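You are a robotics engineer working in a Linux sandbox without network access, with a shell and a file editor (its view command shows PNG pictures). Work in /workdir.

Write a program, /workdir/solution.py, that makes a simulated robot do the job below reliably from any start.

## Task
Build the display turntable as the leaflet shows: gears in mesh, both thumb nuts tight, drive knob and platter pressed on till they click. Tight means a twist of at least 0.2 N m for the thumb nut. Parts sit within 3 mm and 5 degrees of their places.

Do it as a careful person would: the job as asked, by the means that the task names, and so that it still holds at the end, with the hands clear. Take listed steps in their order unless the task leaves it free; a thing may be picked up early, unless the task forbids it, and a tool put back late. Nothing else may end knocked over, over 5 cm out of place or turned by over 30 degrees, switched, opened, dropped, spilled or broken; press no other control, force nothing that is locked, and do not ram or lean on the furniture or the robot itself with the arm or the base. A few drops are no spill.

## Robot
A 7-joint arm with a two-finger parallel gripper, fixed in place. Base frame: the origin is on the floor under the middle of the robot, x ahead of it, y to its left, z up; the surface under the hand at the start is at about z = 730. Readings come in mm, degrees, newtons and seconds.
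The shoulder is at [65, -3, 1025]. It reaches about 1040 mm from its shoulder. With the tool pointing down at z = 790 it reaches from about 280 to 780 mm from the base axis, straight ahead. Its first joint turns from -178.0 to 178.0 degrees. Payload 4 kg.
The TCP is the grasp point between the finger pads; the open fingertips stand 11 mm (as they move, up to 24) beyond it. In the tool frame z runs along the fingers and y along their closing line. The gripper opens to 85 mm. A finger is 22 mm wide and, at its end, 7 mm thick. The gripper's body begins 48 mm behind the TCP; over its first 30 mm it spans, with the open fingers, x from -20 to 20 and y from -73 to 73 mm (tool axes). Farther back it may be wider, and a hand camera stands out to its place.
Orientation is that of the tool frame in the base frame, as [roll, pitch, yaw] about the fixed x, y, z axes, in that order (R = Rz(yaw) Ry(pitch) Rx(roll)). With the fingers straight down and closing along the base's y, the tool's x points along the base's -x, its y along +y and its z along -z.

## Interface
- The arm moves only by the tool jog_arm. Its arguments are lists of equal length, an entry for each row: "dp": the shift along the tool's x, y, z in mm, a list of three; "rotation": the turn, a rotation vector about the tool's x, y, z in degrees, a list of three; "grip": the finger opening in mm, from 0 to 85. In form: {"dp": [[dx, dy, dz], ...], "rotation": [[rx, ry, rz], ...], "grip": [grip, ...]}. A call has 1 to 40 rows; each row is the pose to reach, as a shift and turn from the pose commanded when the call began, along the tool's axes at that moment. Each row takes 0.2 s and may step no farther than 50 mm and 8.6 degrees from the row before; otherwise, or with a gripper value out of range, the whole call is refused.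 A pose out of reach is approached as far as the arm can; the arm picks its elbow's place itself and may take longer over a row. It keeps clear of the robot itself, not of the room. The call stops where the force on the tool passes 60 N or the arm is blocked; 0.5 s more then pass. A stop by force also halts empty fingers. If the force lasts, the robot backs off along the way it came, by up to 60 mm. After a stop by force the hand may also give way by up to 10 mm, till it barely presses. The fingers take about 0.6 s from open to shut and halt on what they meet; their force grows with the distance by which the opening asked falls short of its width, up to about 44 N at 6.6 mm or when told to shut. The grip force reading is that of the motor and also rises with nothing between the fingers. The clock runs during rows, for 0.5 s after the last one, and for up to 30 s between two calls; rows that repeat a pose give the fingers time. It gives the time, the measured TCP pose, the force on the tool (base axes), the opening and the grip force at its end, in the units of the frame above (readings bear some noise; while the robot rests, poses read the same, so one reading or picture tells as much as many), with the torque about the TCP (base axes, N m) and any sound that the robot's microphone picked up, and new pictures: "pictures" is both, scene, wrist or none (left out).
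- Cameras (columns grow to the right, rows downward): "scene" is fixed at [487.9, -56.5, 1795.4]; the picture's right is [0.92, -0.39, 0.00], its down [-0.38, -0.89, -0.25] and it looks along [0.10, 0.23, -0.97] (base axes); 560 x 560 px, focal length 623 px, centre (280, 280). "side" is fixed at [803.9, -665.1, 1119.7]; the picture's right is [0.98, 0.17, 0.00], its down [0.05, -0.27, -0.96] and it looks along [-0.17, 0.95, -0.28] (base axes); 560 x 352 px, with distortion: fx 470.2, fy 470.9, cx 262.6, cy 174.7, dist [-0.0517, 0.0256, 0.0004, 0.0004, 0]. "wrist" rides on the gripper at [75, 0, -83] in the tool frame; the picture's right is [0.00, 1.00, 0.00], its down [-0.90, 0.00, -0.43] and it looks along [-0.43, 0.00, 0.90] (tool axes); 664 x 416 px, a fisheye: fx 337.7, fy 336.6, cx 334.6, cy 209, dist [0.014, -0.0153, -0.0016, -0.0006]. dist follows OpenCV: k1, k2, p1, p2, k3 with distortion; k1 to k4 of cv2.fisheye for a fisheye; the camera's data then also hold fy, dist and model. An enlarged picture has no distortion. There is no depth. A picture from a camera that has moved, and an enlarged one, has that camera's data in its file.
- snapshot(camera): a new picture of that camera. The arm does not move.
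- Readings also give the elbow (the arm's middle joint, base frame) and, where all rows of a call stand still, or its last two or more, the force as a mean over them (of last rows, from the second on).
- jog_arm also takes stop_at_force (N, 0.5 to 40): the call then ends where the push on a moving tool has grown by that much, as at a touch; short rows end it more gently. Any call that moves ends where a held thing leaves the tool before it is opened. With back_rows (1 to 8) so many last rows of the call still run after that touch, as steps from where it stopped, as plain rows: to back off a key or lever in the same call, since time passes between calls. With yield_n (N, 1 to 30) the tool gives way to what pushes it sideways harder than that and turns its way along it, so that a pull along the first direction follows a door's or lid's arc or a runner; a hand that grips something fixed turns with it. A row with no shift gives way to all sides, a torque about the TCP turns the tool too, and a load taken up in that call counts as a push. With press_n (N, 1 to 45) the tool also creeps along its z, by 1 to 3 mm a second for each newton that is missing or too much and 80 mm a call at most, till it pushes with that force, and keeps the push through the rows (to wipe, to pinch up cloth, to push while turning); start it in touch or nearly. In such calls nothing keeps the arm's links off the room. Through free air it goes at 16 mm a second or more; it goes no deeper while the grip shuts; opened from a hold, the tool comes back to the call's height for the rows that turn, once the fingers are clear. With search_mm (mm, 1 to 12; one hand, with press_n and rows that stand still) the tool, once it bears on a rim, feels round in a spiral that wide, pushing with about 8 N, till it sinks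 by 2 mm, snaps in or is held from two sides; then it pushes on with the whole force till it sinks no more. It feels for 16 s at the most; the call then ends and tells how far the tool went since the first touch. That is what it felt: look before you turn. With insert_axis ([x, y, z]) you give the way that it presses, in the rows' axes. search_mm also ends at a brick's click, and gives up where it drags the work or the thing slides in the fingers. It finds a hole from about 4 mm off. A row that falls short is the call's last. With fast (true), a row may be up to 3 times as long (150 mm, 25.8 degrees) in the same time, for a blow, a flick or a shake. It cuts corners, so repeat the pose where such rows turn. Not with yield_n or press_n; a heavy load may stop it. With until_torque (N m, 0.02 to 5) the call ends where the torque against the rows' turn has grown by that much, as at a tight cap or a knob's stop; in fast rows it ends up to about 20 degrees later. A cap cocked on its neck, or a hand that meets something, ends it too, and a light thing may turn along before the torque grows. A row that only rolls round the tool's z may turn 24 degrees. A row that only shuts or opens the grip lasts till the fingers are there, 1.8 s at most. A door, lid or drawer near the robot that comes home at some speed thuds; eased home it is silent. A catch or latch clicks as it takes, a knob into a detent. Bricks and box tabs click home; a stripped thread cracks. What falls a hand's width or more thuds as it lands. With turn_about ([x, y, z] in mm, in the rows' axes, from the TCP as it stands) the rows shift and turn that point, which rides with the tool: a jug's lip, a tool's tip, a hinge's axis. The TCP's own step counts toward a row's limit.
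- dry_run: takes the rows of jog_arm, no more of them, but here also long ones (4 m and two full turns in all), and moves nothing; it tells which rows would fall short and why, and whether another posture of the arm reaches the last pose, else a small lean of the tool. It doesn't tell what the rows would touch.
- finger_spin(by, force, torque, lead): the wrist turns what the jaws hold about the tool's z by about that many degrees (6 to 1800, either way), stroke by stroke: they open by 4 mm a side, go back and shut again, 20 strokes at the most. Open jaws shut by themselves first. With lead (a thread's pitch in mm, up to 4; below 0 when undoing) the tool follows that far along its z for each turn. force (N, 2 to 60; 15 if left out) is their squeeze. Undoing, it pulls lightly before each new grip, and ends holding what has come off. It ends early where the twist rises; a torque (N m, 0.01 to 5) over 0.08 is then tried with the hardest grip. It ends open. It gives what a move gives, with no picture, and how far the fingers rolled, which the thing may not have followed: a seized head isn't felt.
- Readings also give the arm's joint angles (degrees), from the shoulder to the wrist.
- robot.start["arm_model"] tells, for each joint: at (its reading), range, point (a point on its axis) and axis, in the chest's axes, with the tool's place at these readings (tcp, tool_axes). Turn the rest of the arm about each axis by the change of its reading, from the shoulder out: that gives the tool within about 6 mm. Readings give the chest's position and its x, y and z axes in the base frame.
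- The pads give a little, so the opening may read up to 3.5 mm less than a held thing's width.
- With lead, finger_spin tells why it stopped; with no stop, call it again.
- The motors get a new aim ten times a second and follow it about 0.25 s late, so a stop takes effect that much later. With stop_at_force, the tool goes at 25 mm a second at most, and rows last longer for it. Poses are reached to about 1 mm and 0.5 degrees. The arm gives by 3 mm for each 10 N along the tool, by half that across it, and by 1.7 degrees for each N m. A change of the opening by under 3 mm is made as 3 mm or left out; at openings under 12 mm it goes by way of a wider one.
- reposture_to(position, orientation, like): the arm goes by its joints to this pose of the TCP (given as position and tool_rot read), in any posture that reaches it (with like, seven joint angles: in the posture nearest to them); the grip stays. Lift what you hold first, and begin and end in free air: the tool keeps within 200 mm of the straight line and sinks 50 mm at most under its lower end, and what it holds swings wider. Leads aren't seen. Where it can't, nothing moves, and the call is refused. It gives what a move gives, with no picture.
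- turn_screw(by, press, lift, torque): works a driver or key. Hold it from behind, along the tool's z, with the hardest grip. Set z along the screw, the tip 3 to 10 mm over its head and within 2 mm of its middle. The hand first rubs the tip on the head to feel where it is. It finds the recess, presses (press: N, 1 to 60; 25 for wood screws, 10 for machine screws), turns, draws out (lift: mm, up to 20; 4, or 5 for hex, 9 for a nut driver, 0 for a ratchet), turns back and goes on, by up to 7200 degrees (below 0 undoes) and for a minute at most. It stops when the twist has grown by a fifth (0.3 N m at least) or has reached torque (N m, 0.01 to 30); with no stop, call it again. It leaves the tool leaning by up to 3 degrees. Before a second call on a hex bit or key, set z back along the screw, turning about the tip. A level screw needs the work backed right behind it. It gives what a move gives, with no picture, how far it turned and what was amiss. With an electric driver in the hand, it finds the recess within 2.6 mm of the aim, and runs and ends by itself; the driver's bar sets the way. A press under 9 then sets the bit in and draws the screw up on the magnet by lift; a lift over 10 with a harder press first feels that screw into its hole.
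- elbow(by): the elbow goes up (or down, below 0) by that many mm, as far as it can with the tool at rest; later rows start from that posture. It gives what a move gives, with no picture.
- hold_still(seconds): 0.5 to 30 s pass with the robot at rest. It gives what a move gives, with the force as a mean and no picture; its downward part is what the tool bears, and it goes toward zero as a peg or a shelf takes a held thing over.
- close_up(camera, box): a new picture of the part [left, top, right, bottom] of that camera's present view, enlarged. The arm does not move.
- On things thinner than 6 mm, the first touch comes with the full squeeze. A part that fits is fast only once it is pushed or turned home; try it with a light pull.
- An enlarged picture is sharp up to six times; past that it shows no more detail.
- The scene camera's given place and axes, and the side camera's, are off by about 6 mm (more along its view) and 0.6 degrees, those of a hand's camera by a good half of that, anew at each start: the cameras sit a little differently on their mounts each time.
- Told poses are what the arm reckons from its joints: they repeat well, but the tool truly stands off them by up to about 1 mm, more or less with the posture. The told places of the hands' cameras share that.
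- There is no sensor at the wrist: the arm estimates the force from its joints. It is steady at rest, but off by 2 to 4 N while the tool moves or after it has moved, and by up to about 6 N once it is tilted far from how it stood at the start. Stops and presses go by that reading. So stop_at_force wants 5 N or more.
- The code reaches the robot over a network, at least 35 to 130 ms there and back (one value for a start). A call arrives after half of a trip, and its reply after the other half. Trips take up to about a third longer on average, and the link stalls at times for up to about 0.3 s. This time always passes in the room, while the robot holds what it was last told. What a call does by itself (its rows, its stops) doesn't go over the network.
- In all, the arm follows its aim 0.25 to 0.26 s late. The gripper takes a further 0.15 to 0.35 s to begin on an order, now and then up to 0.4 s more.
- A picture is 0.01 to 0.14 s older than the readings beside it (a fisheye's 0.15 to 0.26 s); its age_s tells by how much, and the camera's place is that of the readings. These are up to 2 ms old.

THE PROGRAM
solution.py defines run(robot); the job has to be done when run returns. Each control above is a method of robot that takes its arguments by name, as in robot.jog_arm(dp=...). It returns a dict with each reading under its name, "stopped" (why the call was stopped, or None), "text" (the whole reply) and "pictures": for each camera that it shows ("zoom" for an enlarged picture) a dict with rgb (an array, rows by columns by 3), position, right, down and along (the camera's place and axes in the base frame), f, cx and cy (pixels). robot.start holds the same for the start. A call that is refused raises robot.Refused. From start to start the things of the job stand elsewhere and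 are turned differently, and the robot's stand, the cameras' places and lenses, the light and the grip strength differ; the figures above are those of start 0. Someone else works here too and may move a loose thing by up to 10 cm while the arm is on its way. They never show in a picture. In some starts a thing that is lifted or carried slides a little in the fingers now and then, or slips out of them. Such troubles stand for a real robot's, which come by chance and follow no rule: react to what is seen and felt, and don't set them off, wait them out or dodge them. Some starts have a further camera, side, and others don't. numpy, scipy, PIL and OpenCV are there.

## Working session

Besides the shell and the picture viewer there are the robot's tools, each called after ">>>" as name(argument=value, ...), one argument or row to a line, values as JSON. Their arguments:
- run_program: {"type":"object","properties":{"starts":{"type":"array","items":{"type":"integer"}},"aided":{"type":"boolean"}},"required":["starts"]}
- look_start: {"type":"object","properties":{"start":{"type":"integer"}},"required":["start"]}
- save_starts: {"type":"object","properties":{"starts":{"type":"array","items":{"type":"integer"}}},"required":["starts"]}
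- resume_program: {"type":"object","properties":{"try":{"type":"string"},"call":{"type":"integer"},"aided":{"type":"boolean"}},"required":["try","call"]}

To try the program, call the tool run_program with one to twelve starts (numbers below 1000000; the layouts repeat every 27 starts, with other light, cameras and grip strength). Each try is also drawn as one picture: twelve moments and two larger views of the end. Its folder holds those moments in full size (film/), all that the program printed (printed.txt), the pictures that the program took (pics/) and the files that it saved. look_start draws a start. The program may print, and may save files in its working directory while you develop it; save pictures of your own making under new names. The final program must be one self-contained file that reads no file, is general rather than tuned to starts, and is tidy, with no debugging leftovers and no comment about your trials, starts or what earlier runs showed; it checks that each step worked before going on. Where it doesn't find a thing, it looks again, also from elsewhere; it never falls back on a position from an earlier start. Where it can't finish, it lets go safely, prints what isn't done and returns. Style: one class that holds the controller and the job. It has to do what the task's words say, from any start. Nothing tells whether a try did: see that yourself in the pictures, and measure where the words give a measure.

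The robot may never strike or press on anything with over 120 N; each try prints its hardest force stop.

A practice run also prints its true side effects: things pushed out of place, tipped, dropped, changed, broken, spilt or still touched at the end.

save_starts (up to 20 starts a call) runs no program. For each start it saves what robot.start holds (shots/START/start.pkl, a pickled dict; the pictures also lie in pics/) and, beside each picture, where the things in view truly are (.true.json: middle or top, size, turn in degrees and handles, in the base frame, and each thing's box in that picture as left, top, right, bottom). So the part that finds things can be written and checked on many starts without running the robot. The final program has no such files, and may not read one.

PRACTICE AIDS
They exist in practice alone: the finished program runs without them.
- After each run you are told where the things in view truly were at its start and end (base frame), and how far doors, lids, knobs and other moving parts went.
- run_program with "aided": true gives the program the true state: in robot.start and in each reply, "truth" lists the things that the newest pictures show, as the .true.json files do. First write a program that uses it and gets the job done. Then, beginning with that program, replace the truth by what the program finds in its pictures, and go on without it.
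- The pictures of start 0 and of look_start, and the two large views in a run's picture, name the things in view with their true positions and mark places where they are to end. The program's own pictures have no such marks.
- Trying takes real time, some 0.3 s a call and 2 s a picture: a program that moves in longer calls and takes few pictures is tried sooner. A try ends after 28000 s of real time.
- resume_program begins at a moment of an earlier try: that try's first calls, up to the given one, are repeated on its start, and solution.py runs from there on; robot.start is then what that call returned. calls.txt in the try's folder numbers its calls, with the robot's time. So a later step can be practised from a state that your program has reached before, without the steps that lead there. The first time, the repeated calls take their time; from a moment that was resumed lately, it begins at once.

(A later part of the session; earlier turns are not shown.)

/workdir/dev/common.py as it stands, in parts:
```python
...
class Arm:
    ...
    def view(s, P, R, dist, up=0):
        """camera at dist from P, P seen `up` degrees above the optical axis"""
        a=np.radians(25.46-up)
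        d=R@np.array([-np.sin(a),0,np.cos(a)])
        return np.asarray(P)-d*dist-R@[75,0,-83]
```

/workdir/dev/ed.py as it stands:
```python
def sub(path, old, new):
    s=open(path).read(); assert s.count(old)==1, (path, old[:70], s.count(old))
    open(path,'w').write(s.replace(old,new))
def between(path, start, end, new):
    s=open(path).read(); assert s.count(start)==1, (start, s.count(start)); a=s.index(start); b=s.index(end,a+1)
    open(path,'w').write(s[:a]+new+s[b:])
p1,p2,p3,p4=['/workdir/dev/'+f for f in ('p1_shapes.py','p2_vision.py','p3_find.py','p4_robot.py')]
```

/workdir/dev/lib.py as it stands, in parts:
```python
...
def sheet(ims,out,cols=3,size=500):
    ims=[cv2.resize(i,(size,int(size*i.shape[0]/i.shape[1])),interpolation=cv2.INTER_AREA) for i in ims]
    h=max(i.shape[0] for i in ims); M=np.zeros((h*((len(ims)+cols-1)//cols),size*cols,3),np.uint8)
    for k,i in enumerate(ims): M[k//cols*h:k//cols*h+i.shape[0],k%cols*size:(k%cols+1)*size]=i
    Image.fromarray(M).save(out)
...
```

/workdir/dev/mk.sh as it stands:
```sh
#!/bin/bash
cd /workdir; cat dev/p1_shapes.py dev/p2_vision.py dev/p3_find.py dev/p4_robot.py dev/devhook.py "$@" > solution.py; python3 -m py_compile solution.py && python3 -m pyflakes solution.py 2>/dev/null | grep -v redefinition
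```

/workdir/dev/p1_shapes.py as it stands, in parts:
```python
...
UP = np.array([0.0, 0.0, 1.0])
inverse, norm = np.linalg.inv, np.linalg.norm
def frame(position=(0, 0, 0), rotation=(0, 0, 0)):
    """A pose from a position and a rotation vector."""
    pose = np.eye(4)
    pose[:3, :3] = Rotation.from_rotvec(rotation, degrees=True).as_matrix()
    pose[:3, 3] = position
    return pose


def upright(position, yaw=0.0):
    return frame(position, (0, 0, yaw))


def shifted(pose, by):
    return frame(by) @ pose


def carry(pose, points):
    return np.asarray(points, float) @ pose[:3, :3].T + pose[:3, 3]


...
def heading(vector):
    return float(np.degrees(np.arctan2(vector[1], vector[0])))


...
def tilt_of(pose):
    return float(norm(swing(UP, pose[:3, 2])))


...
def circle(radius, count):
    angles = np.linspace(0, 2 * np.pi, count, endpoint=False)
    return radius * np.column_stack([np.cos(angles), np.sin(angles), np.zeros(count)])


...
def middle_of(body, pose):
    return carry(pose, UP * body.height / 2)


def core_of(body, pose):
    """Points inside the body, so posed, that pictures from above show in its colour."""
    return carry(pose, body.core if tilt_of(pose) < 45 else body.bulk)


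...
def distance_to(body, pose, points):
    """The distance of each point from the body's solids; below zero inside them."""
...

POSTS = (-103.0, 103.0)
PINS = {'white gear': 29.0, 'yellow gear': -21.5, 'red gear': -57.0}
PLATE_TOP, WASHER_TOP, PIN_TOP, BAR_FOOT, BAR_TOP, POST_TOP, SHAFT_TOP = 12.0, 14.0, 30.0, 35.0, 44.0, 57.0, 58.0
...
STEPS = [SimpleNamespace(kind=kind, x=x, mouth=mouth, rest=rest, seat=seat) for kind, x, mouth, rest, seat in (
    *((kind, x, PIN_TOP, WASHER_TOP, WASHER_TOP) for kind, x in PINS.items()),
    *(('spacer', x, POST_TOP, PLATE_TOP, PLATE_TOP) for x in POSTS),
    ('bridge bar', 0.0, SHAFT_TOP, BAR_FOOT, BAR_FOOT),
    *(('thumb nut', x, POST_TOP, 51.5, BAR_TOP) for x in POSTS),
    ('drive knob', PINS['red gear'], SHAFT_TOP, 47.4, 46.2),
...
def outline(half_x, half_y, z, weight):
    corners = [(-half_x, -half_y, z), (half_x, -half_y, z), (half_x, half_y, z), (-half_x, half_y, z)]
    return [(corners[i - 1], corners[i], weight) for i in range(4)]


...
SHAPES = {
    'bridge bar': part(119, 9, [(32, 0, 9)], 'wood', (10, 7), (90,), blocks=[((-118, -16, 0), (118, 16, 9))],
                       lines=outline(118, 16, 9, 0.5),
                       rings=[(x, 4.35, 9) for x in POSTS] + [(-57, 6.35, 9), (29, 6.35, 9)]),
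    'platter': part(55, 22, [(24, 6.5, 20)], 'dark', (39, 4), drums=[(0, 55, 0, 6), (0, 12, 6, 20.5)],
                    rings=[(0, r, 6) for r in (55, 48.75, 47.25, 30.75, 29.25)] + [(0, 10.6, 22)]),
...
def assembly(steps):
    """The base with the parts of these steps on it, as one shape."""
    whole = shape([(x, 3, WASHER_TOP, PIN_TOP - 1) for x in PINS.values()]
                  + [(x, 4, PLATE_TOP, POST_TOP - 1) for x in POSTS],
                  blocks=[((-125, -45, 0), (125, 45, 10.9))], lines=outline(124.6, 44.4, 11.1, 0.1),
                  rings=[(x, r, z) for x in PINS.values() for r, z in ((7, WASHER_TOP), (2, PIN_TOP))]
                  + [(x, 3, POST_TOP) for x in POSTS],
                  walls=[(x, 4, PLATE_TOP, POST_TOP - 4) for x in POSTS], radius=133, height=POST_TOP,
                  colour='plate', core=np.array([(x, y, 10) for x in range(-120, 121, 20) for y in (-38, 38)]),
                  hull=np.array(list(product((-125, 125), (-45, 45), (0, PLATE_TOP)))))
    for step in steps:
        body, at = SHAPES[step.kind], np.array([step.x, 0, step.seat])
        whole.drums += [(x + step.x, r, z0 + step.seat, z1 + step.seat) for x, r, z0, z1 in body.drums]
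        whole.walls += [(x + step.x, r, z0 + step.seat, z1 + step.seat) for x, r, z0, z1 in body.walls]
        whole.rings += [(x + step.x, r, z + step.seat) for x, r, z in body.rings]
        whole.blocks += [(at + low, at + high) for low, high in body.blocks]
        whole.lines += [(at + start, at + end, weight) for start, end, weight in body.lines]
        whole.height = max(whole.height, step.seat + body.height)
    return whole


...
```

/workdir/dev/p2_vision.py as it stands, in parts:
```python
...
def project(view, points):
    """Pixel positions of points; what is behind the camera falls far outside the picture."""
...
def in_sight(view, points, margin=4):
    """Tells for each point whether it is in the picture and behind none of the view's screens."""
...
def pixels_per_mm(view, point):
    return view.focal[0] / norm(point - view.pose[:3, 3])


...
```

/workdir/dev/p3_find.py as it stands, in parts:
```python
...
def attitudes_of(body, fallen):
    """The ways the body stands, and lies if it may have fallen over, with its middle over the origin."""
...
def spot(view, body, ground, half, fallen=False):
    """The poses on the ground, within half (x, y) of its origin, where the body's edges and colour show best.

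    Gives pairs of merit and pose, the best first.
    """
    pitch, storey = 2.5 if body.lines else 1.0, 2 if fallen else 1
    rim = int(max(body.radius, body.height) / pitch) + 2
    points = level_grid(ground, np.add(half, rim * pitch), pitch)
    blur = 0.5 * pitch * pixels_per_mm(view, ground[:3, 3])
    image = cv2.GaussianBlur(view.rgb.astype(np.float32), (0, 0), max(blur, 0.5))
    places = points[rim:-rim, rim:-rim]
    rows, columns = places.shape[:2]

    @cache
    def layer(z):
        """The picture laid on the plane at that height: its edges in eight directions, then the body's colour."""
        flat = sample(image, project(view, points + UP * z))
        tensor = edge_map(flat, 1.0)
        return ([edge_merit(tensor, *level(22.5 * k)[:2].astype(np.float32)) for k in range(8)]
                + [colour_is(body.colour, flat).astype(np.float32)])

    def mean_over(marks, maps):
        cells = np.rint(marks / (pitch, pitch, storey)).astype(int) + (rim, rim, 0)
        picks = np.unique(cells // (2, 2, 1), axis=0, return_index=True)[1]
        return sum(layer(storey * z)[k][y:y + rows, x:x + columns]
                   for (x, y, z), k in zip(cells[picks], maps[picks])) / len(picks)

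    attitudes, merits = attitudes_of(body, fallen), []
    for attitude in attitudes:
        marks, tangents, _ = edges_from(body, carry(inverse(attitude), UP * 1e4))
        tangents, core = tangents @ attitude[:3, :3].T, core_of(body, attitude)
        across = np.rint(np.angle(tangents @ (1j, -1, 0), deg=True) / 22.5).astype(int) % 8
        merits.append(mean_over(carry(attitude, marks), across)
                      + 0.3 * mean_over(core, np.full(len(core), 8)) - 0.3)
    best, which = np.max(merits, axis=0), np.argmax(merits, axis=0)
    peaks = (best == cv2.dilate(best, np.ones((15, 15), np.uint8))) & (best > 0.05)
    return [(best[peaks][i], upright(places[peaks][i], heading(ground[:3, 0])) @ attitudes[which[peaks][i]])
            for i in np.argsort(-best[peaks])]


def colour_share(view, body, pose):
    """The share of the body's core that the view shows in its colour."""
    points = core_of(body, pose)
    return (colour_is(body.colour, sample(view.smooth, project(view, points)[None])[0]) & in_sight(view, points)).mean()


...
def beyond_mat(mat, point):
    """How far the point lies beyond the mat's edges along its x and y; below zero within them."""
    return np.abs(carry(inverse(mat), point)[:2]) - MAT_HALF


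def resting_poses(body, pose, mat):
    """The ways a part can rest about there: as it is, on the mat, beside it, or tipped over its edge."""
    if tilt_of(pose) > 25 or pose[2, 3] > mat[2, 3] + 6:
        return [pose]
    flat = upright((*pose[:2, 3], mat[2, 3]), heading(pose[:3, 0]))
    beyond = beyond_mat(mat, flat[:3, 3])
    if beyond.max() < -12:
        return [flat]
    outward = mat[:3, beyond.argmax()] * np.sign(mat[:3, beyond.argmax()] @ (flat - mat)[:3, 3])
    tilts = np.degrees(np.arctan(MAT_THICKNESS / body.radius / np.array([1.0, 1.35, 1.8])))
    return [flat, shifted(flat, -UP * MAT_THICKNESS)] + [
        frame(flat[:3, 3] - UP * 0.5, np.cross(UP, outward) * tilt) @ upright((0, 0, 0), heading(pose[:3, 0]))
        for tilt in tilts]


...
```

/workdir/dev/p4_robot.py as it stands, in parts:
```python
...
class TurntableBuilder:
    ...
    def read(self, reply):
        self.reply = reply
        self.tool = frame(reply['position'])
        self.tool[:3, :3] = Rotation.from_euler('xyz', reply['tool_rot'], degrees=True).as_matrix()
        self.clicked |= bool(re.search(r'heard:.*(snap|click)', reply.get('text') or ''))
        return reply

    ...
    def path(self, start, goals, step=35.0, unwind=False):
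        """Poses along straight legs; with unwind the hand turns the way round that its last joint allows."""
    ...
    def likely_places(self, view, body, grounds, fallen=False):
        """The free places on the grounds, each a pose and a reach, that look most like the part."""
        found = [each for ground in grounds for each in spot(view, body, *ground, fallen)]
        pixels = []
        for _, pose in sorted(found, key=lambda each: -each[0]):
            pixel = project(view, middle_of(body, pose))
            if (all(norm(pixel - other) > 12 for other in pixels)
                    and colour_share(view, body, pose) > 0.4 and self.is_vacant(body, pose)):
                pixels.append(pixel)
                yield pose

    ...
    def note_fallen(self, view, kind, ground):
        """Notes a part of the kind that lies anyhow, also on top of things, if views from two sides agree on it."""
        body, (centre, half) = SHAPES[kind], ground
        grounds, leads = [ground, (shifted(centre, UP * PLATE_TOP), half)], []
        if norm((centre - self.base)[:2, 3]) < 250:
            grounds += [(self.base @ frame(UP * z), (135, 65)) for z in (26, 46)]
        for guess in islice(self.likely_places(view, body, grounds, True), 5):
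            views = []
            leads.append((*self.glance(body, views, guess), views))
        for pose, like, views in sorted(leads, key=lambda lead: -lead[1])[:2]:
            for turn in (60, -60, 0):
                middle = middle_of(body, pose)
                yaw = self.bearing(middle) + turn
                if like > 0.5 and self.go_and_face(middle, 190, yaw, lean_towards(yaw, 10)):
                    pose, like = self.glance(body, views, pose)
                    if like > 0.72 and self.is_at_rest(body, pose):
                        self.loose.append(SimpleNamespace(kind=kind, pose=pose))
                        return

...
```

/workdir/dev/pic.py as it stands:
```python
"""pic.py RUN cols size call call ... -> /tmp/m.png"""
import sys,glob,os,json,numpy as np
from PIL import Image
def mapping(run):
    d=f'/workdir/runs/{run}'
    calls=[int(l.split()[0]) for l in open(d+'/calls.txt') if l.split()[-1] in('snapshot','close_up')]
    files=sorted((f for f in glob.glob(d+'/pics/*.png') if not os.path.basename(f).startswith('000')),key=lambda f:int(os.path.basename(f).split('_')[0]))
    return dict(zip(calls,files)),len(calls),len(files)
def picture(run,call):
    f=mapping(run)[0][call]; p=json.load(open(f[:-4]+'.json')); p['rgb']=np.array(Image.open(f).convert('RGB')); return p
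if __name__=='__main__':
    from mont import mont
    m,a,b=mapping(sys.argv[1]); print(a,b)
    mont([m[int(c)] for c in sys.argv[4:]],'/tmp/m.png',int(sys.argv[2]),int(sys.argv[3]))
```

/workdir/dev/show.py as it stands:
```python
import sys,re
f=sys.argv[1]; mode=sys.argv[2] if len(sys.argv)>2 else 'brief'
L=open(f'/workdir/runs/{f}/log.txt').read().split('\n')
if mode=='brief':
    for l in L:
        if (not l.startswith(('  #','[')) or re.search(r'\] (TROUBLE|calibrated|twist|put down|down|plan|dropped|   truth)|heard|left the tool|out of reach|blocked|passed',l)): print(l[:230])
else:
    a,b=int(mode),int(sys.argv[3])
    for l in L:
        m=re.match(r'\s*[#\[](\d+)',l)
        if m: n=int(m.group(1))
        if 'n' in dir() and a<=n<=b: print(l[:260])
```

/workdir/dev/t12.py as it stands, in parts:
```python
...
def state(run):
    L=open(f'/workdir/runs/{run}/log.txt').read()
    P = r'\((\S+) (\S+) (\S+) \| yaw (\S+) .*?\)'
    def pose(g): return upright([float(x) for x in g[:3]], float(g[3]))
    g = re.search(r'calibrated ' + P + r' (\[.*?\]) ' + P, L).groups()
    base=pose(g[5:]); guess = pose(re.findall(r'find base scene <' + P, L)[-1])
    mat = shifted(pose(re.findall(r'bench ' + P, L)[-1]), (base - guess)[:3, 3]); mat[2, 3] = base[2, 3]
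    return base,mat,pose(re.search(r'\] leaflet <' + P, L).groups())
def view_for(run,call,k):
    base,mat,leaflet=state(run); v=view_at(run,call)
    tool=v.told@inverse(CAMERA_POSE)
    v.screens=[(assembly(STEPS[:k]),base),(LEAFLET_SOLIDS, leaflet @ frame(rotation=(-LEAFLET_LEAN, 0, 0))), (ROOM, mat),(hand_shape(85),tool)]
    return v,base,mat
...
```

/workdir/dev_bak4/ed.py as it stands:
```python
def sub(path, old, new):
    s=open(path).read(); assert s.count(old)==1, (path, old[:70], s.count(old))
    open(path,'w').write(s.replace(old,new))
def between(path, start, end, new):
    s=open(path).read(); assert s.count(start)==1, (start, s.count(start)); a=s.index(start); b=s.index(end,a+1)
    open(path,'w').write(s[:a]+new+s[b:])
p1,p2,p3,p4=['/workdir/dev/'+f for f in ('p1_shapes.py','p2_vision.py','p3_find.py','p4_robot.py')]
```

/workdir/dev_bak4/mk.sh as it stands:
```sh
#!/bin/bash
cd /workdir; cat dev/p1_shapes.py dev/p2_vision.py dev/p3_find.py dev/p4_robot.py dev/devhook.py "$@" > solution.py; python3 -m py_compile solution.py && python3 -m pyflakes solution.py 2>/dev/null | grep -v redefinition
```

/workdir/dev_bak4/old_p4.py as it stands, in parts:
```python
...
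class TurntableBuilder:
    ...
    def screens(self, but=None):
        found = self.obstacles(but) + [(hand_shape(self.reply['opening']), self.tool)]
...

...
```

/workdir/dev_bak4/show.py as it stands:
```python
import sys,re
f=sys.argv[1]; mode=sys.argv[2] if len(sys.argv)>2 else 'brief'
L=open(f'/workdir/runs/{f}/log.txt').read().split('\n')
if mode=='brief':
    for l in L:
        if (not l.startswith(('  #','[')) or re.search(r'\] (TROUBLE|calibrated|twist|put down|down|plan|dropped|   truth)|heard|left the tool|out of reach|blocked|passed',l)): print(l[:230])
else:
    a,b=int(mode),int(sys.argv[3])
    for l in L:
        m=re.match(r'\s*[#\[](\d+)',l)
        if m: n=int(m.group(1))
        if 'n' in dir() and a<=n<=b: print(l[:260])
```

```bash
cd /workdir; cat >> dev/t12.py <<'E'
E
cat > dev/t13.py <<'E'
"""rank of the true fallen part among the candidates"""
import sys; sys.path.insert(0,'/workdir/dev')
from lib import *
from pic import mapping
from t12 import state, view_for
from multiprocessing import Pool
cv2.setNumThreads(1)
def cases(run):
    L=open(f'/workdir/runs/{run}/log.txt').read().split('\n'); out=[]; M=mapping(run)[0]
    k=-1 if run.startswith('024') else 5
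    for i,l in enumerate(L):
        if m:=re.match(r'\[(\d+)\] dropped (.*?) \((\S+) (\S+)',l):
            k+=1; kind=m.group(2); at=np.array([float(m.group(3)),float(m.group(4))]); n=int(m.group(1))
            T=[]
            for l2 in L[i+1:i+8]:
                if t:=re.match(r'\[(\d+)\]    truth .*? (\[.*?\]) tilt (\S+)',l2): T.append((np.array(eval(t.group(2))),eval(t.group(3)) or 0))
            base=state(run)[0]
            T=[t for t in T if not any(norm(carry(base,(s.x,0,s.seat+SHAPES[s.kind].height/2))-t[0])<4 for s in STEPS[:k] if s.kind==kind)]
            if not T: continue
            c,tilt=min(T,key=lambda t:norm(t[0][:2]-at))
            end=next((int(re.match(r'\[(\d+)',x).group(1)) for x in L[i+1:] if re.match(r'\[\d+\] plan',x)),n+40)
            calls=[x for x in M if n+3<x<end and M[x].endswith('wrist.png')][:3]
            out+=[(run,x,kind,k,c,tilt,at) for x in calls]
    return out
def old(v,body,base,mat,at):
    centre=upright((*at,mat[2,3]),heading(mat[:3,0])); half=(220,220)
    grounds=[(centre,half),(shifted(centre,UP*PLATE_TOP),half)]
    if norm((centre-base)[:2,3])<250: grounds+=[(base@frame(UP*z),(135,65)) for z in (26,46)]
    return grounds
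def new(v,body,base,mat,at):
    centre=upright((*at,mat[2,3]),heading(mat[:3,0])); half=(220,220)
    grounds=[(centre,half)]
    if norm((centre-base)[:2,3])<250: grounds+=[(base@frame(UP*z),(135,65)) for z in (12,26,46)]
    return grounds
def one(case):
    run,call,kind,k,c,tilt,at=case; body=SHAPES[kind]
    v,base,mat=view_for(run,call,k)
    if not in_sight(v,(c+UP*8)[None])[0]: return None
    found=[e for g in (new if 'new' in sys.argv else old)(v,body,base,mat,at) for e in spot(v,body,*g,True)]
    pixels=[]; rank=None
    for m,pose in sorted(found,key=lambda e:-e[0]):
        pixel=project(v,middle_of(body,pose)); inner=carry(pose,0.6*body.hull+0.4*body.hull.mean(axis=0))
        if 'new' in sys.argv and beyond_mat(mat,pose[:3,3]).max()>60: continue
        if all(norm(pixel-o)>12 for o in pixels) and colour_share(v,body,pose)>0.4 and min(distance_to(*o,inner).min() for o in v.screens[:3])>0.5:
            pixels.append(pixel)
            if norm(pixel-project(v,c))<20*pixels_per_mm(v,c): rank=len(pixels); break
            if len(pixels)>40: break
    return run,call,kind,tilt,np.round(carry(inverse(base),c)).tolist(),rank
if __name__=='__main__':
    runs=[r.split('/')[-1] for r in sorted(glob.glob('/workdir/runs/024_*')+glob.glob('/workdir/runs/031_*'))]
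    C=[c for r in runs for c in cases(r)]
    with Pool(2) as p: R=[r for r in p.map(one,C,1) if r]
    for r in R:
        if r[-1]!=1: print(r)
    print(len(R),'rank1',sum(r[-1]==1 for r in R),'top5',sum(r[-1] is not None and r[-1]<=5 for r in R))
E
time python3 dev/t13.py
```

```text
('024_start0', 64, 'white gear', 51, [89.0, 33.0, 51.0], 2)
('024_start0', 201, 'spacer', 0, [141.0, 42.0, 11.0], 2)
('024_start0', 256, 'spacer', 90, [216.0, 52.0, 8.0], 2)
('024_start2', 61, 'white gear', 0, [-220.0, 8.0, 22.0], 2)
('024_start4', 242, 'spacer', 90, [-97.0, -75.0, 9.0], 2)
('024_start4', 315, 'spacer', 90, [13.0, -69.0, 9.0], 2)
('024_start4', 418, 'bridge bar', 30, [-130.0, -88.0, 13.0], 2)
('024_start6', 189, 'red gear', 0, [-228.0, -31.0, 22.0], 2)
('024_start6', 230, 'spacer', 0, [-114.0, -113.0, 11.0], 2)
('031_start10', 233, 'thumb nut', 180, [-110.0, 89.0, 6.0], 2)
('031_start9', 193, 'thumb nut', 90, [-113.0, -58.0, 11.0], 12)
('031_start9', 211, 'thumb nut', 90, [-113.0, -58.0, 11.0], 34)
('031_start9', 223, 'thumb nut', 90, [-113.0, -58.0, 11.0], 8)
53 rank1 40 top5 50
real	2m10.061s
user	4m3.511s
sys	0m4.723s
```

```bash
cd /workdir; cp -r dev dev_bak5; python3 - <<'E'
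import sys; sys.path.insert(0,'dev')
from ed import *
sub(p3, "    rim = int(max(body.radius, body.height) / pitch) + 2\n", "    rim = int(max(body.radius + 9, body.height) / pitch) + 2\n")
sub(p3, """    def mean_over(marks, maps):
        cells = np.rint(marks / (pitch, pitch, storey)).astype(int) + (rim, rim, 0)
        picks = np.unique(cells // (2, 2, 1), axis=0, return_index=True)[1]
        return sum(layer(storey * z)[k][y:y + rows, x:x + columns]
                   for (x, y, z), k in zip(cells[picks], maps[picks])) / len(picks)

    attitudes, merits = attitudes_of(body, fallen), []
""", """    def mean_over(marks, maps=8):
        cells = np.rint(marks / (pitch, pitch, storey)).astype(int) + (rim, rim, 0)
        picks = np.unique(cells // (2, 2, 1), axis=0, return_index=True)[1]
        return sum(layer(storey * z)[k][y:y + rows, x:x + columns]
                   for (x, y, z), k in zip(cells[picks], np.broadcast_to(maps, len(cells))[picks])) / len(picks)

    attitudes, merits = attitudes_of(body, fallen), []
    surround = mean_over(circle(max(body.radius, body.height / 2) + 9, 24) + UP * 10) if fallen else 0
""")
sub(p3, """        tangents, core = tangents @ attitude[:3, :3].T, core_of(body, attitude)
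        across = np.rint(np.angle(tangents @ (1j, -1, 0), deg=True) / 22.5).astype(int) % 8
        merits.append(mean_over(carry(attitude, marks), across)
                      + 0.3 * mean_over(core, np.full(len(core), 8)) - 0.3)
""", """        across = np.rint(np.angle(tangents @ attitude[:3, :3].T @ (1j, -1, 0), deg=True) / 22.5).astype(int) % 8
        merits.append(mean_over(carry(attitude, marks), across)
                      + 0.3 * (mean_over(core_of(body, attitude)) - surround - 1))
""")
E
time python3 dev/t13.py new
```

```text
('024_start0', 201, 'spacer', 0, [141.0, 42.0, 11.0], 2)
('024_start4', 242, 'spacer', 90, [-97.0, -75.0, 9.0], 2)
('024_start4', 433, 'bridge bar', 30, [-130.0, -88.0, 13.0], None)
('024_start4', 447, 'bridge bar', 30, [-130.0, -88.0, 13.0], None)
('024_start6', 189, 'red gear', 0, [-228.0, -31.0, 22.0], 2)
('024_start6', 230, 'spacer', 0, [-114.0, -113.0, 11.0], 2)
('031_start10', 233, 'thumb nut', 180, [-110.0, 89.0, 6.0], 2)
('031_start9', 193, 'thumb nut', 90, [-113.0, -58.0, 11.0], 6)
('031_start9', 211, 'thumb nut', 90, [-113.0, -58.0, 11.0], 5)
('031_start9', 223, 'thumb nut', 90, [-113.0, -58.0, 11.0], 2)
53 rank1 43 top5 50
real	1m32.732s
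user	2m52.806s
sys	0m2.996s
```

```bash
cd /workdir; cat > /tmp/a.py <<'E'
import sys; sys.path.insert(0,'/workdir/dev')
from t12 import *
ims=[]
for call in (193,211):
    v,base,mat=view_for('031_start9',call,6); body=SHAPES['thumb nut']
    g=upright((560,147,mat[2,3]),heading(mat[:3,0]))
    c=[(m,p,i) for i,gr in enumerate([(g,(220,220))]+[(base@frame(UP*z),(135,55)) for z in (12,26,46)]) for m,p in spot(v,body,*gr,True)]
    c=sorted([(m,p,i) for m,p,i in c if colour_share(v,body,p)>0.4 and min(distance_to(*o,carry(p,0.6*body.hull+0.4*body.hull.mean(axis=0))).min() for o in v.screens[:3])>0.5],key=lambda e:-e[0])
    im=cv2.resize(v.rgb,None,fx=2,fy=2)
    for k,(m,p,i) in enumerate(c[:10]):
        print(round(float(m),2),i,np.round(middle_of(body,p)),round(tilt_of(p)))
        px=tuple(int(x) for x in project(v,middle_of(body,p))*2); cv2.circle(im,px,8,(255,0,255),2); cv2.putText(im,str(k),(px[0]+8,px[1]),0,0.7,(255,0,255),2)
    ims.append(im)
sheet(ims,'/tmp/m.png',1,1100)
E
python3 /tmp/a.py
```

```text
0.47 0 [558. 158. 739.] 0
0.47 2 [561. 159. 769.] 40
0.46 1 [561. 158. 751.] 0
0.42 0 [414.  96. 746.] 90
0.41 0 [414. 106. 746.] 90
0.41 0 [414. 122. 746.] 90
0.39 2 [607. -80. 772.] 90
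0.39 0 [414.   6. 746.] 90
0.38 0 [414.  40. 746.] 90
0.38 0 [414.  62. 746.] 90
0.55 3 [563. -77. 792.] 90
0.47 3 [623. -90. 792.] 90
0.47 3 [663. -67. 792.] 90
0.44 2 [614. 169. 772.] 90
0.44 0 [690. 174. 746.] 90
0.44 1 [620. 167. 758.] 90
0.43 0 [556. 163. 746.] 90
0.43 3 [606. 173. 792.] 90
0.42 0 [412. 158. 746.] 90
0.42 0 [412.  90. 746.] 90
```

View /tmp/m.png

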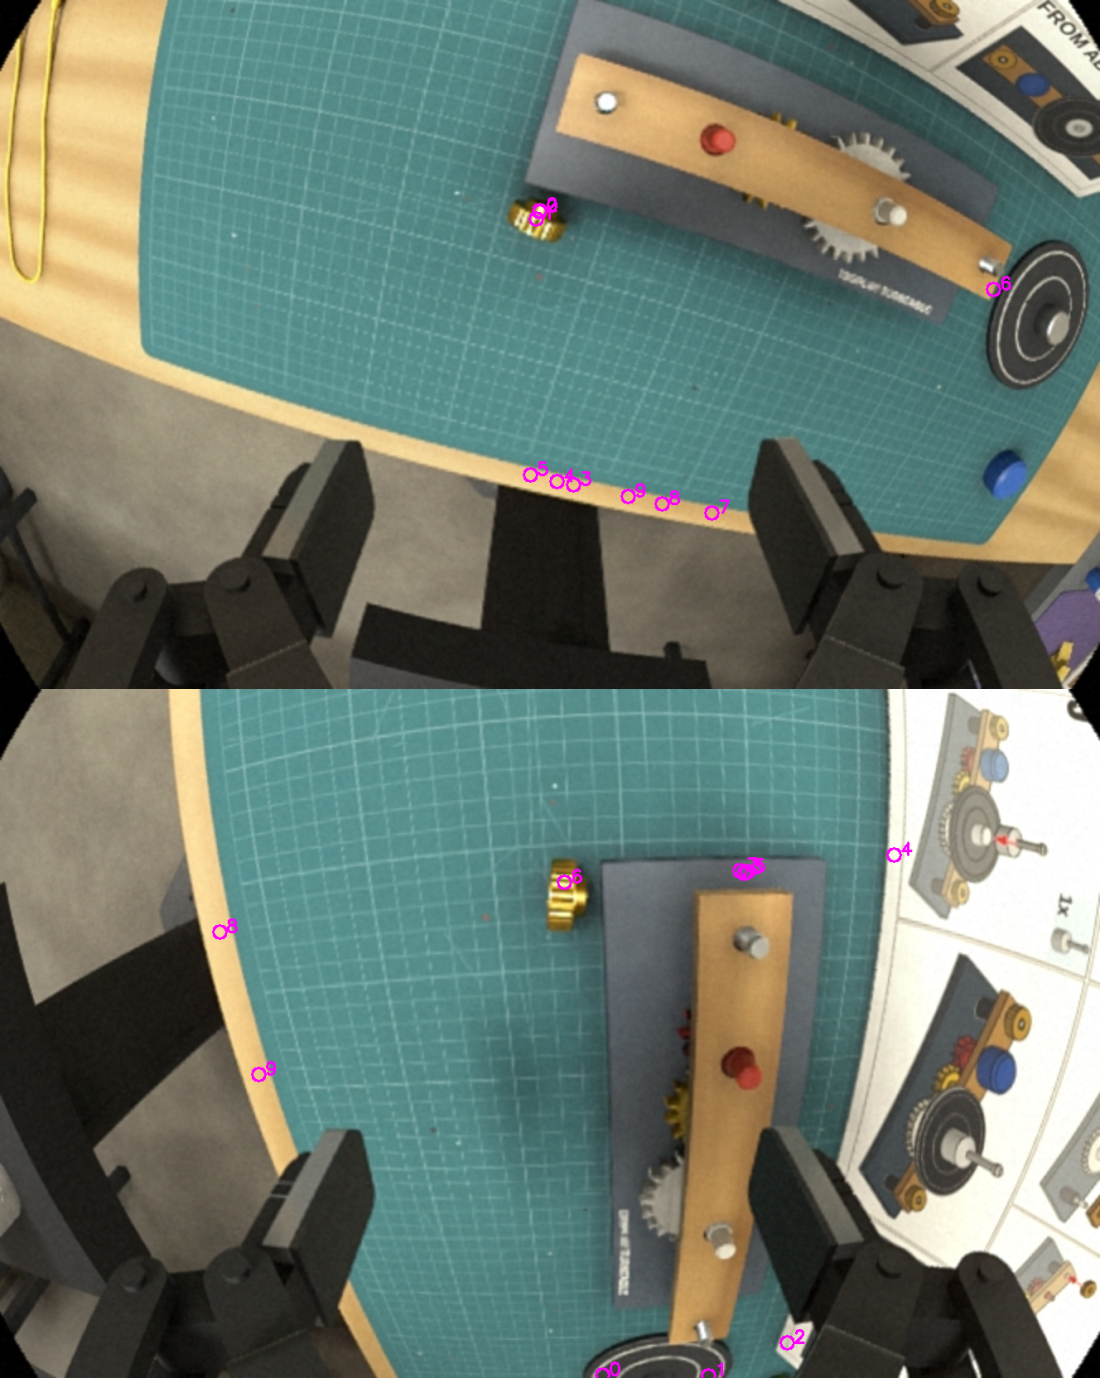

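```bash
cd /workdir; cp dev_bak5/p3_find.py dev/p3_find.py; python3 - <<'E'
import sys; sys.path.insert(0,'dev')
from ed import *
sub(p3, """def resting_poses(body, pose, mat):""", '''def stands_out(view, point, mat):
    """Tells whether the view has nothing but open mat behind the point."""
    ray = point - view.pose[:3, 3]
    behind = point + ray * (mat[2, 3] - point[2]) / ray[2]
    return beyond_mat(mat, behind).max() < -5 and bool(in_sight(view, behind[None])[0])


def resting_poses(body, pose, mat):''')
sub('dev/t13.py', "(135,65)) for z in (12,26,46)]", "np.add((125,45),0.8*body.radius)) for z in (12,26,46)]")
sub('dev/t13.py', "    for m,pose in sorted(found,key=lambda e:-e[0]):", "    found=sorted(found,key=lambda e:-e[0])[:150]\n    for m,pose in sorted(found,key=lambda e:-e[0]-0.2*stands_out(v,middle_of(body,e[1]),mat)):")
E
time python3 dev/t13.py new
```

```text
('024_start0', 112, 'yellow gear', 0, [-50.0, 29.0, 22.0], 3)
('024_start0', 201, 'spacer', 0, [141.0, 42.0, 11.0], 2)
('024_start4', 242, 'spacer', 90, [-97.0, -75.0, 9.0], 2)
('024_start6', 189, 'red gear', 0, [-228.0, -31.0, 22.0], 2)
('024_start6', 230, 'spacer', 0, [-114.0, -113.0, 11.0], 2)
('031_start10', 233, 'thumb nut', 180, [-110.0, 89.0, 6.0], 2)
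('031_start9', 193, 'thumb nut', 90, [-113.0, -58.0, 11.0], 2)
('031_start9', 211, 'thumb nut', 90, [-113.0, -58.0, 11.0], 3)
53 rank1 45 top5 53
real	1m36.836s
user	3m1.215s
sys	0m3.034s
```

```bash
cd /workdir; python3 - <<'E'
import sys; sys.path.insert(0,'dev')
from ed import *
sub(p4, """        found = [each for ground in grounds for each in spot(view, body, *ground, fallen)]
        pixels = []
""", """        found = [each for ground in grounds for each in spot(view, body, *ground, fallen)]
        if fallen:
            found = [(merit + 0.2 * stands_out(view, middle_of(body, pose), self.mat), pose)
                     for merit, pose in found if beyond_mat(self.mat, pose[:3, 3]).max() < 60]
        pixels = []
""")
sub(p4, """        body, (centre, half) = SHAPES[kind], ground
        grounds, leads = [ground, (shifted(centre, UP * PLATE_TOP), half)], []
        if norm((centre - self.base)[:2, 3]) < 250:
            grounds += [(self.base @ frame(UP * z), (135, 65)) for z in (26, 46)]
""", """        body, grounds, leads = SHAPES[kind], [ground], []
        if norm((ground[0] - self.base)[:2, 3]) < 250:
            grounds += [(self.base @ frame(UP * z), PLATE_HALF + 0.8 * body.radius) for z in (PLATE_TOP, 26, 46)]
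""")
sub(p4, "if like > 0.72 and self.is_at_rest", "if like > 0.8 and self.is_at_rest")
sub(p1, "POSTS = (-103.0, 103.0)\n", "PLATE_HALF = np.array([125.0, 45.0])\nPOSTS = (-103.0, 103.0)\n")
sub(p1, """                  blocks=[((-125, -45, 0), (125, 45, 10.9))], lines=outline(124.6, 44.4, 11.1, 0.1),
""", """                  blocks=[((*-PLATE_HALF, 0), (*PLATE_HALF, 10.9))], lines=outline(124.6, 44.4, 11.1, 0.1),
""")
sub(p1, "hull=np.array(list(product((-125, 125), (-45, 45), (0, PLATE_TOP)))))", "hull=np.array([(*PLATE_HALF * signs, 0) for signs in product((-1, 1), repeat=2)]))")
E
dev/mk.sh; python3 dev/show.py 031_start9 753 792 | cut -c1-220;  python3 dev/show.py 031_start7 404 416 | cut -c1-220
```

```text
[753] glance 1 <(391.75 223.83 765.32 | yaw 40.60 tip 37.04 -43.71) sup 0.58 n 85> [396.0, 219.0, 765.0] 89.72 1.00
  #754 jog_arm dp=8 grip=42.00 -> [545.5, 110.6, 841.1] F[-1.5, -3.1, -0.2] Tz-0.08 w42.5 q[-13, 41, -32, 96, 17, 44, 55] t3466.1 
[755] glance 2 <(563.20 157.45 745.43 | yaw -97.85 tip 56.77 -7.69) sup 0.96 n 183> [557.0, 158.0, 745.0] 90.77 1.00
[755] plan thumb nut (563.20 157.45 745.43 | yaw -97.85 tip 56.77 -7.69) (550.05 164.88 766.13 | yaw 3.84 tip -33.97 16.39) -52 11.55 42
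  #756 jog_arm dp=21 grip=42.00 -> [533.1, 173.6, 854.9] F[-0.4, -3.7, -0.1] Tz0.07 w42.1 q[76, 45, 51, 118, 21, 12, -63] t3480.7 
[757] part thumb nut <(563.57 155.79 739.53 | yaw -97.18 tip 56.84 -6.69) sup 0.89 n 92> 1.00 0.89
[758]    truth thumb nut [615.0, 148.0, 782.0] tilt 0 on base [-103.0, -0.0, 49.0]
[758]    truth thumb nut [557.0, 157.0, 744.0] tilt 90 on base [-113.0, -58.0, 11.0]
  #759 jog_arm dp=9 grip=42.00 -> [554.6, 156.3, 840.5] F[-1.5, -1.0, 0.4] Tz-0.13 w42.1 q[21, 38, 4, 93, -1, 44, -24] t3484.6 
  #760 jog_arm dp=3 grip=42.00 -> [552.3, 156.6, 790.1] F[0.0, -2.6, 2.5] Tz-0.09 w42.1 q[21, 43, 4, 96, -1, 37, -25] t3485.8 
  #761 jog_arm dp=10 grip=42.00 stop_at_force=9 -> [554.5, 155.8, 758.9] F[-1.6, -1.8, 1.7] Tz-0.09 w42.1 q[21, 46, 4, 96, -1, 33, -24] t3488.4 
  #762 jog_arm dp=3 grip=0.00 -> [554.5, 155.8, 759.1] F[-1.5, -1.5, 1.7] Tz-0.11 w24.2 q[21, 46, 4, 96, -1, 33, -24] t3490.0 
  #763 jog_arm dp=8 grip=0.00 -> [554.6, 156.2, 840.3] F[-0.4, -1.9, -0.8] Tz-0.27 w24.2 q[21, 38, 4, 93, -1, 44, -24] t3492.2 
[764] held thumb nut <(567.74 155.26 820.22 | yaw -96.03 tip 56.95 -5.46) sup 0.51 n 131> (11.43 -0.66 21.11 | yaw 88.39 tip 57.26 -1.32) (7.34 -0.01 20.25 | yaw 89.53 tip 57.26 -0.09)
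[764] TROUBLE the thumb nut is not to be made out in the fingers
  #765 jog_arm dp=3 grip=0.00 -> [554.2, 156.0, 843.9] F[-0.2, -1.1, -0.7] Tz-0.26 w24.2 q[21, 38, 4, 93, -1, 45, -24] t3493.7 
  #766 jog_arm dp=13 grip=0.00 -> [621.7, 249.1, 794.7] F[-1.4, -1.0, -0.4] Tz0.0 w24.2 q[30, 54, 12, 68, -9, 57, -55] t3497.0 
  #767 jog_arm dp=18 grip=0.00 stop_at_force=9 -> [621.8, 249.2, 763.5] F[-0.8, -1.2, 0.3] Tz0.08 w24.2 q[30, 57, 11, 69, -9, 54, -55] t3501.2 
[767] put down (628.36 244.38 743.56 | yaw -126.33 tip 46.17 -33.93)
  #768 jog_arm dp=2 grip=0.00 -> [621.7, 249.2, 763.4] F[-0.8, -1.2, 0.3] Tz0.08 w24.2 q[30, 57, 11, 69, -9, 54, -55] t3502.2 
  #769 jog_arm dp=3 grip=42.00 -> [621.7, 249.2, 763.5] F[-0.8, -1.2, 0.6] Tz0.09 w42.1 q[30, 57, 11, 69, -9, 54, -55] t3503.8 
  #770 jog_arm dp=5 grip=42.00 -> [621.8, 248.9, 833.6] F[0.4, -2.3, -0.3] Tz-0.12 w42.1 q[30, 52, 12, 66, -8, 62, -56] t3505.4 
[770] plan thumb nut (628.36 244.38 743.56 | yaw -126.33 tip 46.17 -33.93) (613.05 255.63 757.15 | yaw -36.31 tip -37.42 27.50) -36 18.61 42
  #771 jog_arm dp=11 grip=42.00 -> [588.0, 273.8, 841.3] F[1.3, -2.9, 0.0] Tz0.02 w42.1 q[80, 64, 51, 89, 16, 38, -102] t3508.3 
[772] part thumb nut <(627.89 244.03 744.36 | yaw -126.99 tip -45.77 34.47) sup 0.94 n 140> 0.83 0.94
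[773]    truth thumb nut [624.0, 248.0, 744.0] tilt 90 on base [-203.0, 10.0, 11.0]
  #774 jog_arm dp=4 grip=42.00 -> [593.1, 269.5, 775.8] F[2.2, -1.8, 0.4] Tz-0.25 w42.1 q[78, 71, 49, 88, 14, 34, -105] t3511.0 
  #775 jog_arm dp=11 grip=42.00 stop_at_force=9 -> [613.7, 254.5, 757.2] F[-0.1, -2.6, 1.0] Tz-0.14 w42.1 q[75, 74, 49, 87, 14, 31, -105] t3513.8 
  #776 jog_arm dp=3 grip=0.00 -> [613.7, 254.6, 757.3] F[0.1, -2.7, 1.0] Tz-0.19 w24.2 q[75, 74, 49, 87, 14, 31, -105] t3515.7 
  #777 jog_arm dp=8 grip=0.00 -> [588.9, 273.0, 841.7] F[-0.6, -2.7, 0.0] Tz-0.1 w24.2 q[79, 64, 50, 89, 17, 39, -102] t3517.9 
[778] held thumb nut <(603.82 262.27 828.99 | yaw -127.16 tip -45.65 34.63) sup 0.95 n 110> (0.63 -0.35 22.33 | yaw 82.28 tip 33.82 0.40) (0.09 0.03 21.92 | yaw 82.19 tip 33.99 0.21)
  #779 elbow by=300 -> [589.3, 272.8, 841.7] F[-0.5, -2.8, 0.6] Tz-0.03 w24.2 q[64, 55, 21, 88, 51, 50, -127] t3520.3 ['out of reach, approached as far as the arm can: row 1']
  #780 jog_arm dp=31 grip=0.00 -> [600.4, 284.9, 780.5] F[-1.5, 0.5, -0.2] Tz-0.12 w24.2 q[38, 81, -15, 21, 40, 105, 44] t3527.1 
  #781 jog_arm dp=18 grip=0.00 stop_at_force=9 -> [600.3, 285.2, 757.3] F[-1.4, 0.0, 3.0] Tz-0.07 w24.2 q[38, 83, -15, 21, 40, 103, 44] t3530.9 ['stopped in row 16: the force on the tool changed by as much as was ask']
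[781] put down (599.31 272.52 738.93 | yaw 6.92 tip -0.40 0.15)
  #782 jog_arm dp=2 grip=0.00 -> [600.6, 285.3, 757.4] F[-1.1, 0.1, 2.6] Tz-0.07 w24.2 q[38, 83, -15, 21, 40, 103, 44] t3531.9 
  #783 jog_arm dp=3 grip=42.00 -> [600.6, 285.3, 757.4] F[-0.4, 0.1, 2.2] Tz-0.09 w42.1 q[38, 83, -15, 21, 40, 103, 44] t3533.7 
  #784 jog_arm dp=6 grip=42.00 -> [600.4, 285.5, 833.1] F[-0.6, 0.5, -0.1] Tz-0.27 w42.1 q[38, 77, -14, 20, 39, 109, 47] t3535.5 
[784] plan thumb nut (599.31 272.52 732.69 | yaw 6.92 tip 0.00 0.00) (599.31 272.52 759.39 | yaw 26.82 tip -0.00 -0.00) 0 39.41 42
  #785 jog_arm dp=17 grip=42.00 -> [599.5, 272.6, 839.3] F[-1.3, -1.4, 0.6] Tz-0.18 w42.1 q[18, 52, -20, 66, 17, 64, -11] t3539.5 
[786] part thumb nut <(600.00 271.90 732.70 | yaw 6.92 tip 0.00 0.00) sup 0.89 n 117> 1.00 0.89
[787]    truth thumb nut [600.0, 272.0, 738.0] tilt 0 on base [-227.0, -13.0, 5.0]
  #788 jog_arm dp=3 grip=42.00 -> [600.6, 271.7, 791.3] F[-1.5, -1.1, 1.3] Tz-0.09 w42.1 q[18, 56, -19, 68, 18, 59, -12] t3542.7 
  #789 jog_arm dp=10 grip=42.00 stop_at_force=9 -> [600.8, 272.2, 759.3] F[-1.0, -2.0, 2.0] Tz0.05 w42.1 q[18, 58, -18, 69, 19, 55, -12] t3545.3 
  #790 jog_arm dp=3 grip=0.00 -> [600.9, 272.2, 759.5] F[-1.1, -2.0, 2.1] Tz0.05 w25.7 q[18, 58, -18, 69, 19, 55, -12] t3546.9 
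  #791 jog_arm dp=8 grip=0.00 -> [600.4, 271.8, 839.4] F[-1.3, -1.3, 0.4] Tz-0.08 w25.7 q[18, 52, -19, 66, 17, 64, -10] t3549.2 
[792] held thumb nut <(599.89 271.89 812.51 | yaw 6.92 tip 0.00 0.00) sup 1.00 n 87> (-0.37 -0.36 26.89 | yaw 19.78 tip 0.10 -0.10) (-0.89 -0.01 26.80 | yaw 19.78 tip 0.10 -0.10)
[404] glance 2 <(579.40 265.93 745.39 | yaw -42.49 tip -6.65 -12.43) sup 0.92 n 650> [578.0, 264.0, 756.0] 14.24 1.00
[404] plan platter (579.40 265.93 745.39 | yaw -42.49 tip -6.65 -12.43) (575.65 258.92 776.72 | yaw 56.08 tip -6.65 -12.43) 0 15.76 40
  #405 jog_arm dp=9 grip=40.00 -> [574.8, 255.9, 861.2] F[-2.2, -1.4, 1.5] Tz-0.11 w39.6 q[11, 41, -18, 88, 4, 42, 30] t1081.5 
[406] part platter <(579.46 265.77 745.35 | yaw -42.46 tip -6.63 -12.54) sup 0.81 n 305> 1.00 0.81
[407]    truth platter [578.0, 263.0, 756.0] tilt 14 on base [41.0, -66.0, 24.0]
  #408 jog_arm dp=3 grip=40.00 -> [575.8, 259.0, 809.1] F[-1.3, -0.7, 1.0] Tz-0.25 w39.6 q[12, 45, -17, 90, 5, 35, 30] t1083.7 
  #409 jog_arm dp=11 grip=40.00 stop_at_force=9 -> [575.5, 259.3, 776.8] F[-1.3, -1.4, 1.5] Tz-0.09 w39.6 q[12, 48, -16, 91, 6, 31, 30] t1086.4 
  #410 jog_arm dp=3 grip=0.00 -> [575.7, 259.5, 777.3] F[-0.8, -1.5, 0.9] Tz-0.12 w23.6 q[12, 48, -16, 91, 5, 31, 30] t1088.3 
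  #411 jog_arm dp=8 grip=0.00 -> [574.7, 257.2, 862.1] F[-1.4, -0.7, 0.2] Tz-0.03 w23.6 q[10, 41, -18, 88, 4, 42, 30] t1090.5 
[412] held platter <(575.17 259.35 824.38 | yaw -42.76 tip -0.66 -2.54) sup 0.55 n 221> (-7.40 0.28 37.05 | yaw 98.61 tip -11.84 0.78) (-0.88 0.03 32.76 | yaw 98.91 tip -0.15 0.14)
[412] TROUBLE the platter is not to be made out in the fingers
  #413 jog_arm dp=3 grip=0.00 -> [574.6, 257.2, 861.9] F[-1.5, -0.4, 0.2] Tz-0.03 w23.6 q[10, 41, -18, 88, 4, 42, 30] t1091.8 
  #414 jog_arm dp=22 grip=0.00 -> [430.5, 492.5, 795.5] F[-1.4, -0.6, 0.2] Tz-0.09 w23.6 q[49, 56, -8, 65, 8, 59, -5] t1099.5 
  #415 jog_arm dp=19 grip=0.00 stop_at_force=9 -> [430.8, 492.4, 765.2] F[-2.1, -0.5, 5.1] Tz0.11 w23.6 q[49, 58, -8, 66, 8, 56, -5] t1103.8 
[415] put down (430.35 491.85 732.44 | yaw -45.91 tip -0.12 -0.09)
  #416 jog_arm dp=2 grip=0.00 -> [430.8, 492.5, 765.2] F[-1.2, -0.2, 2.0] Tz0.1 w23.6 q[49, 58, -8, 66, 8, 56, -5] t1104.8 
```

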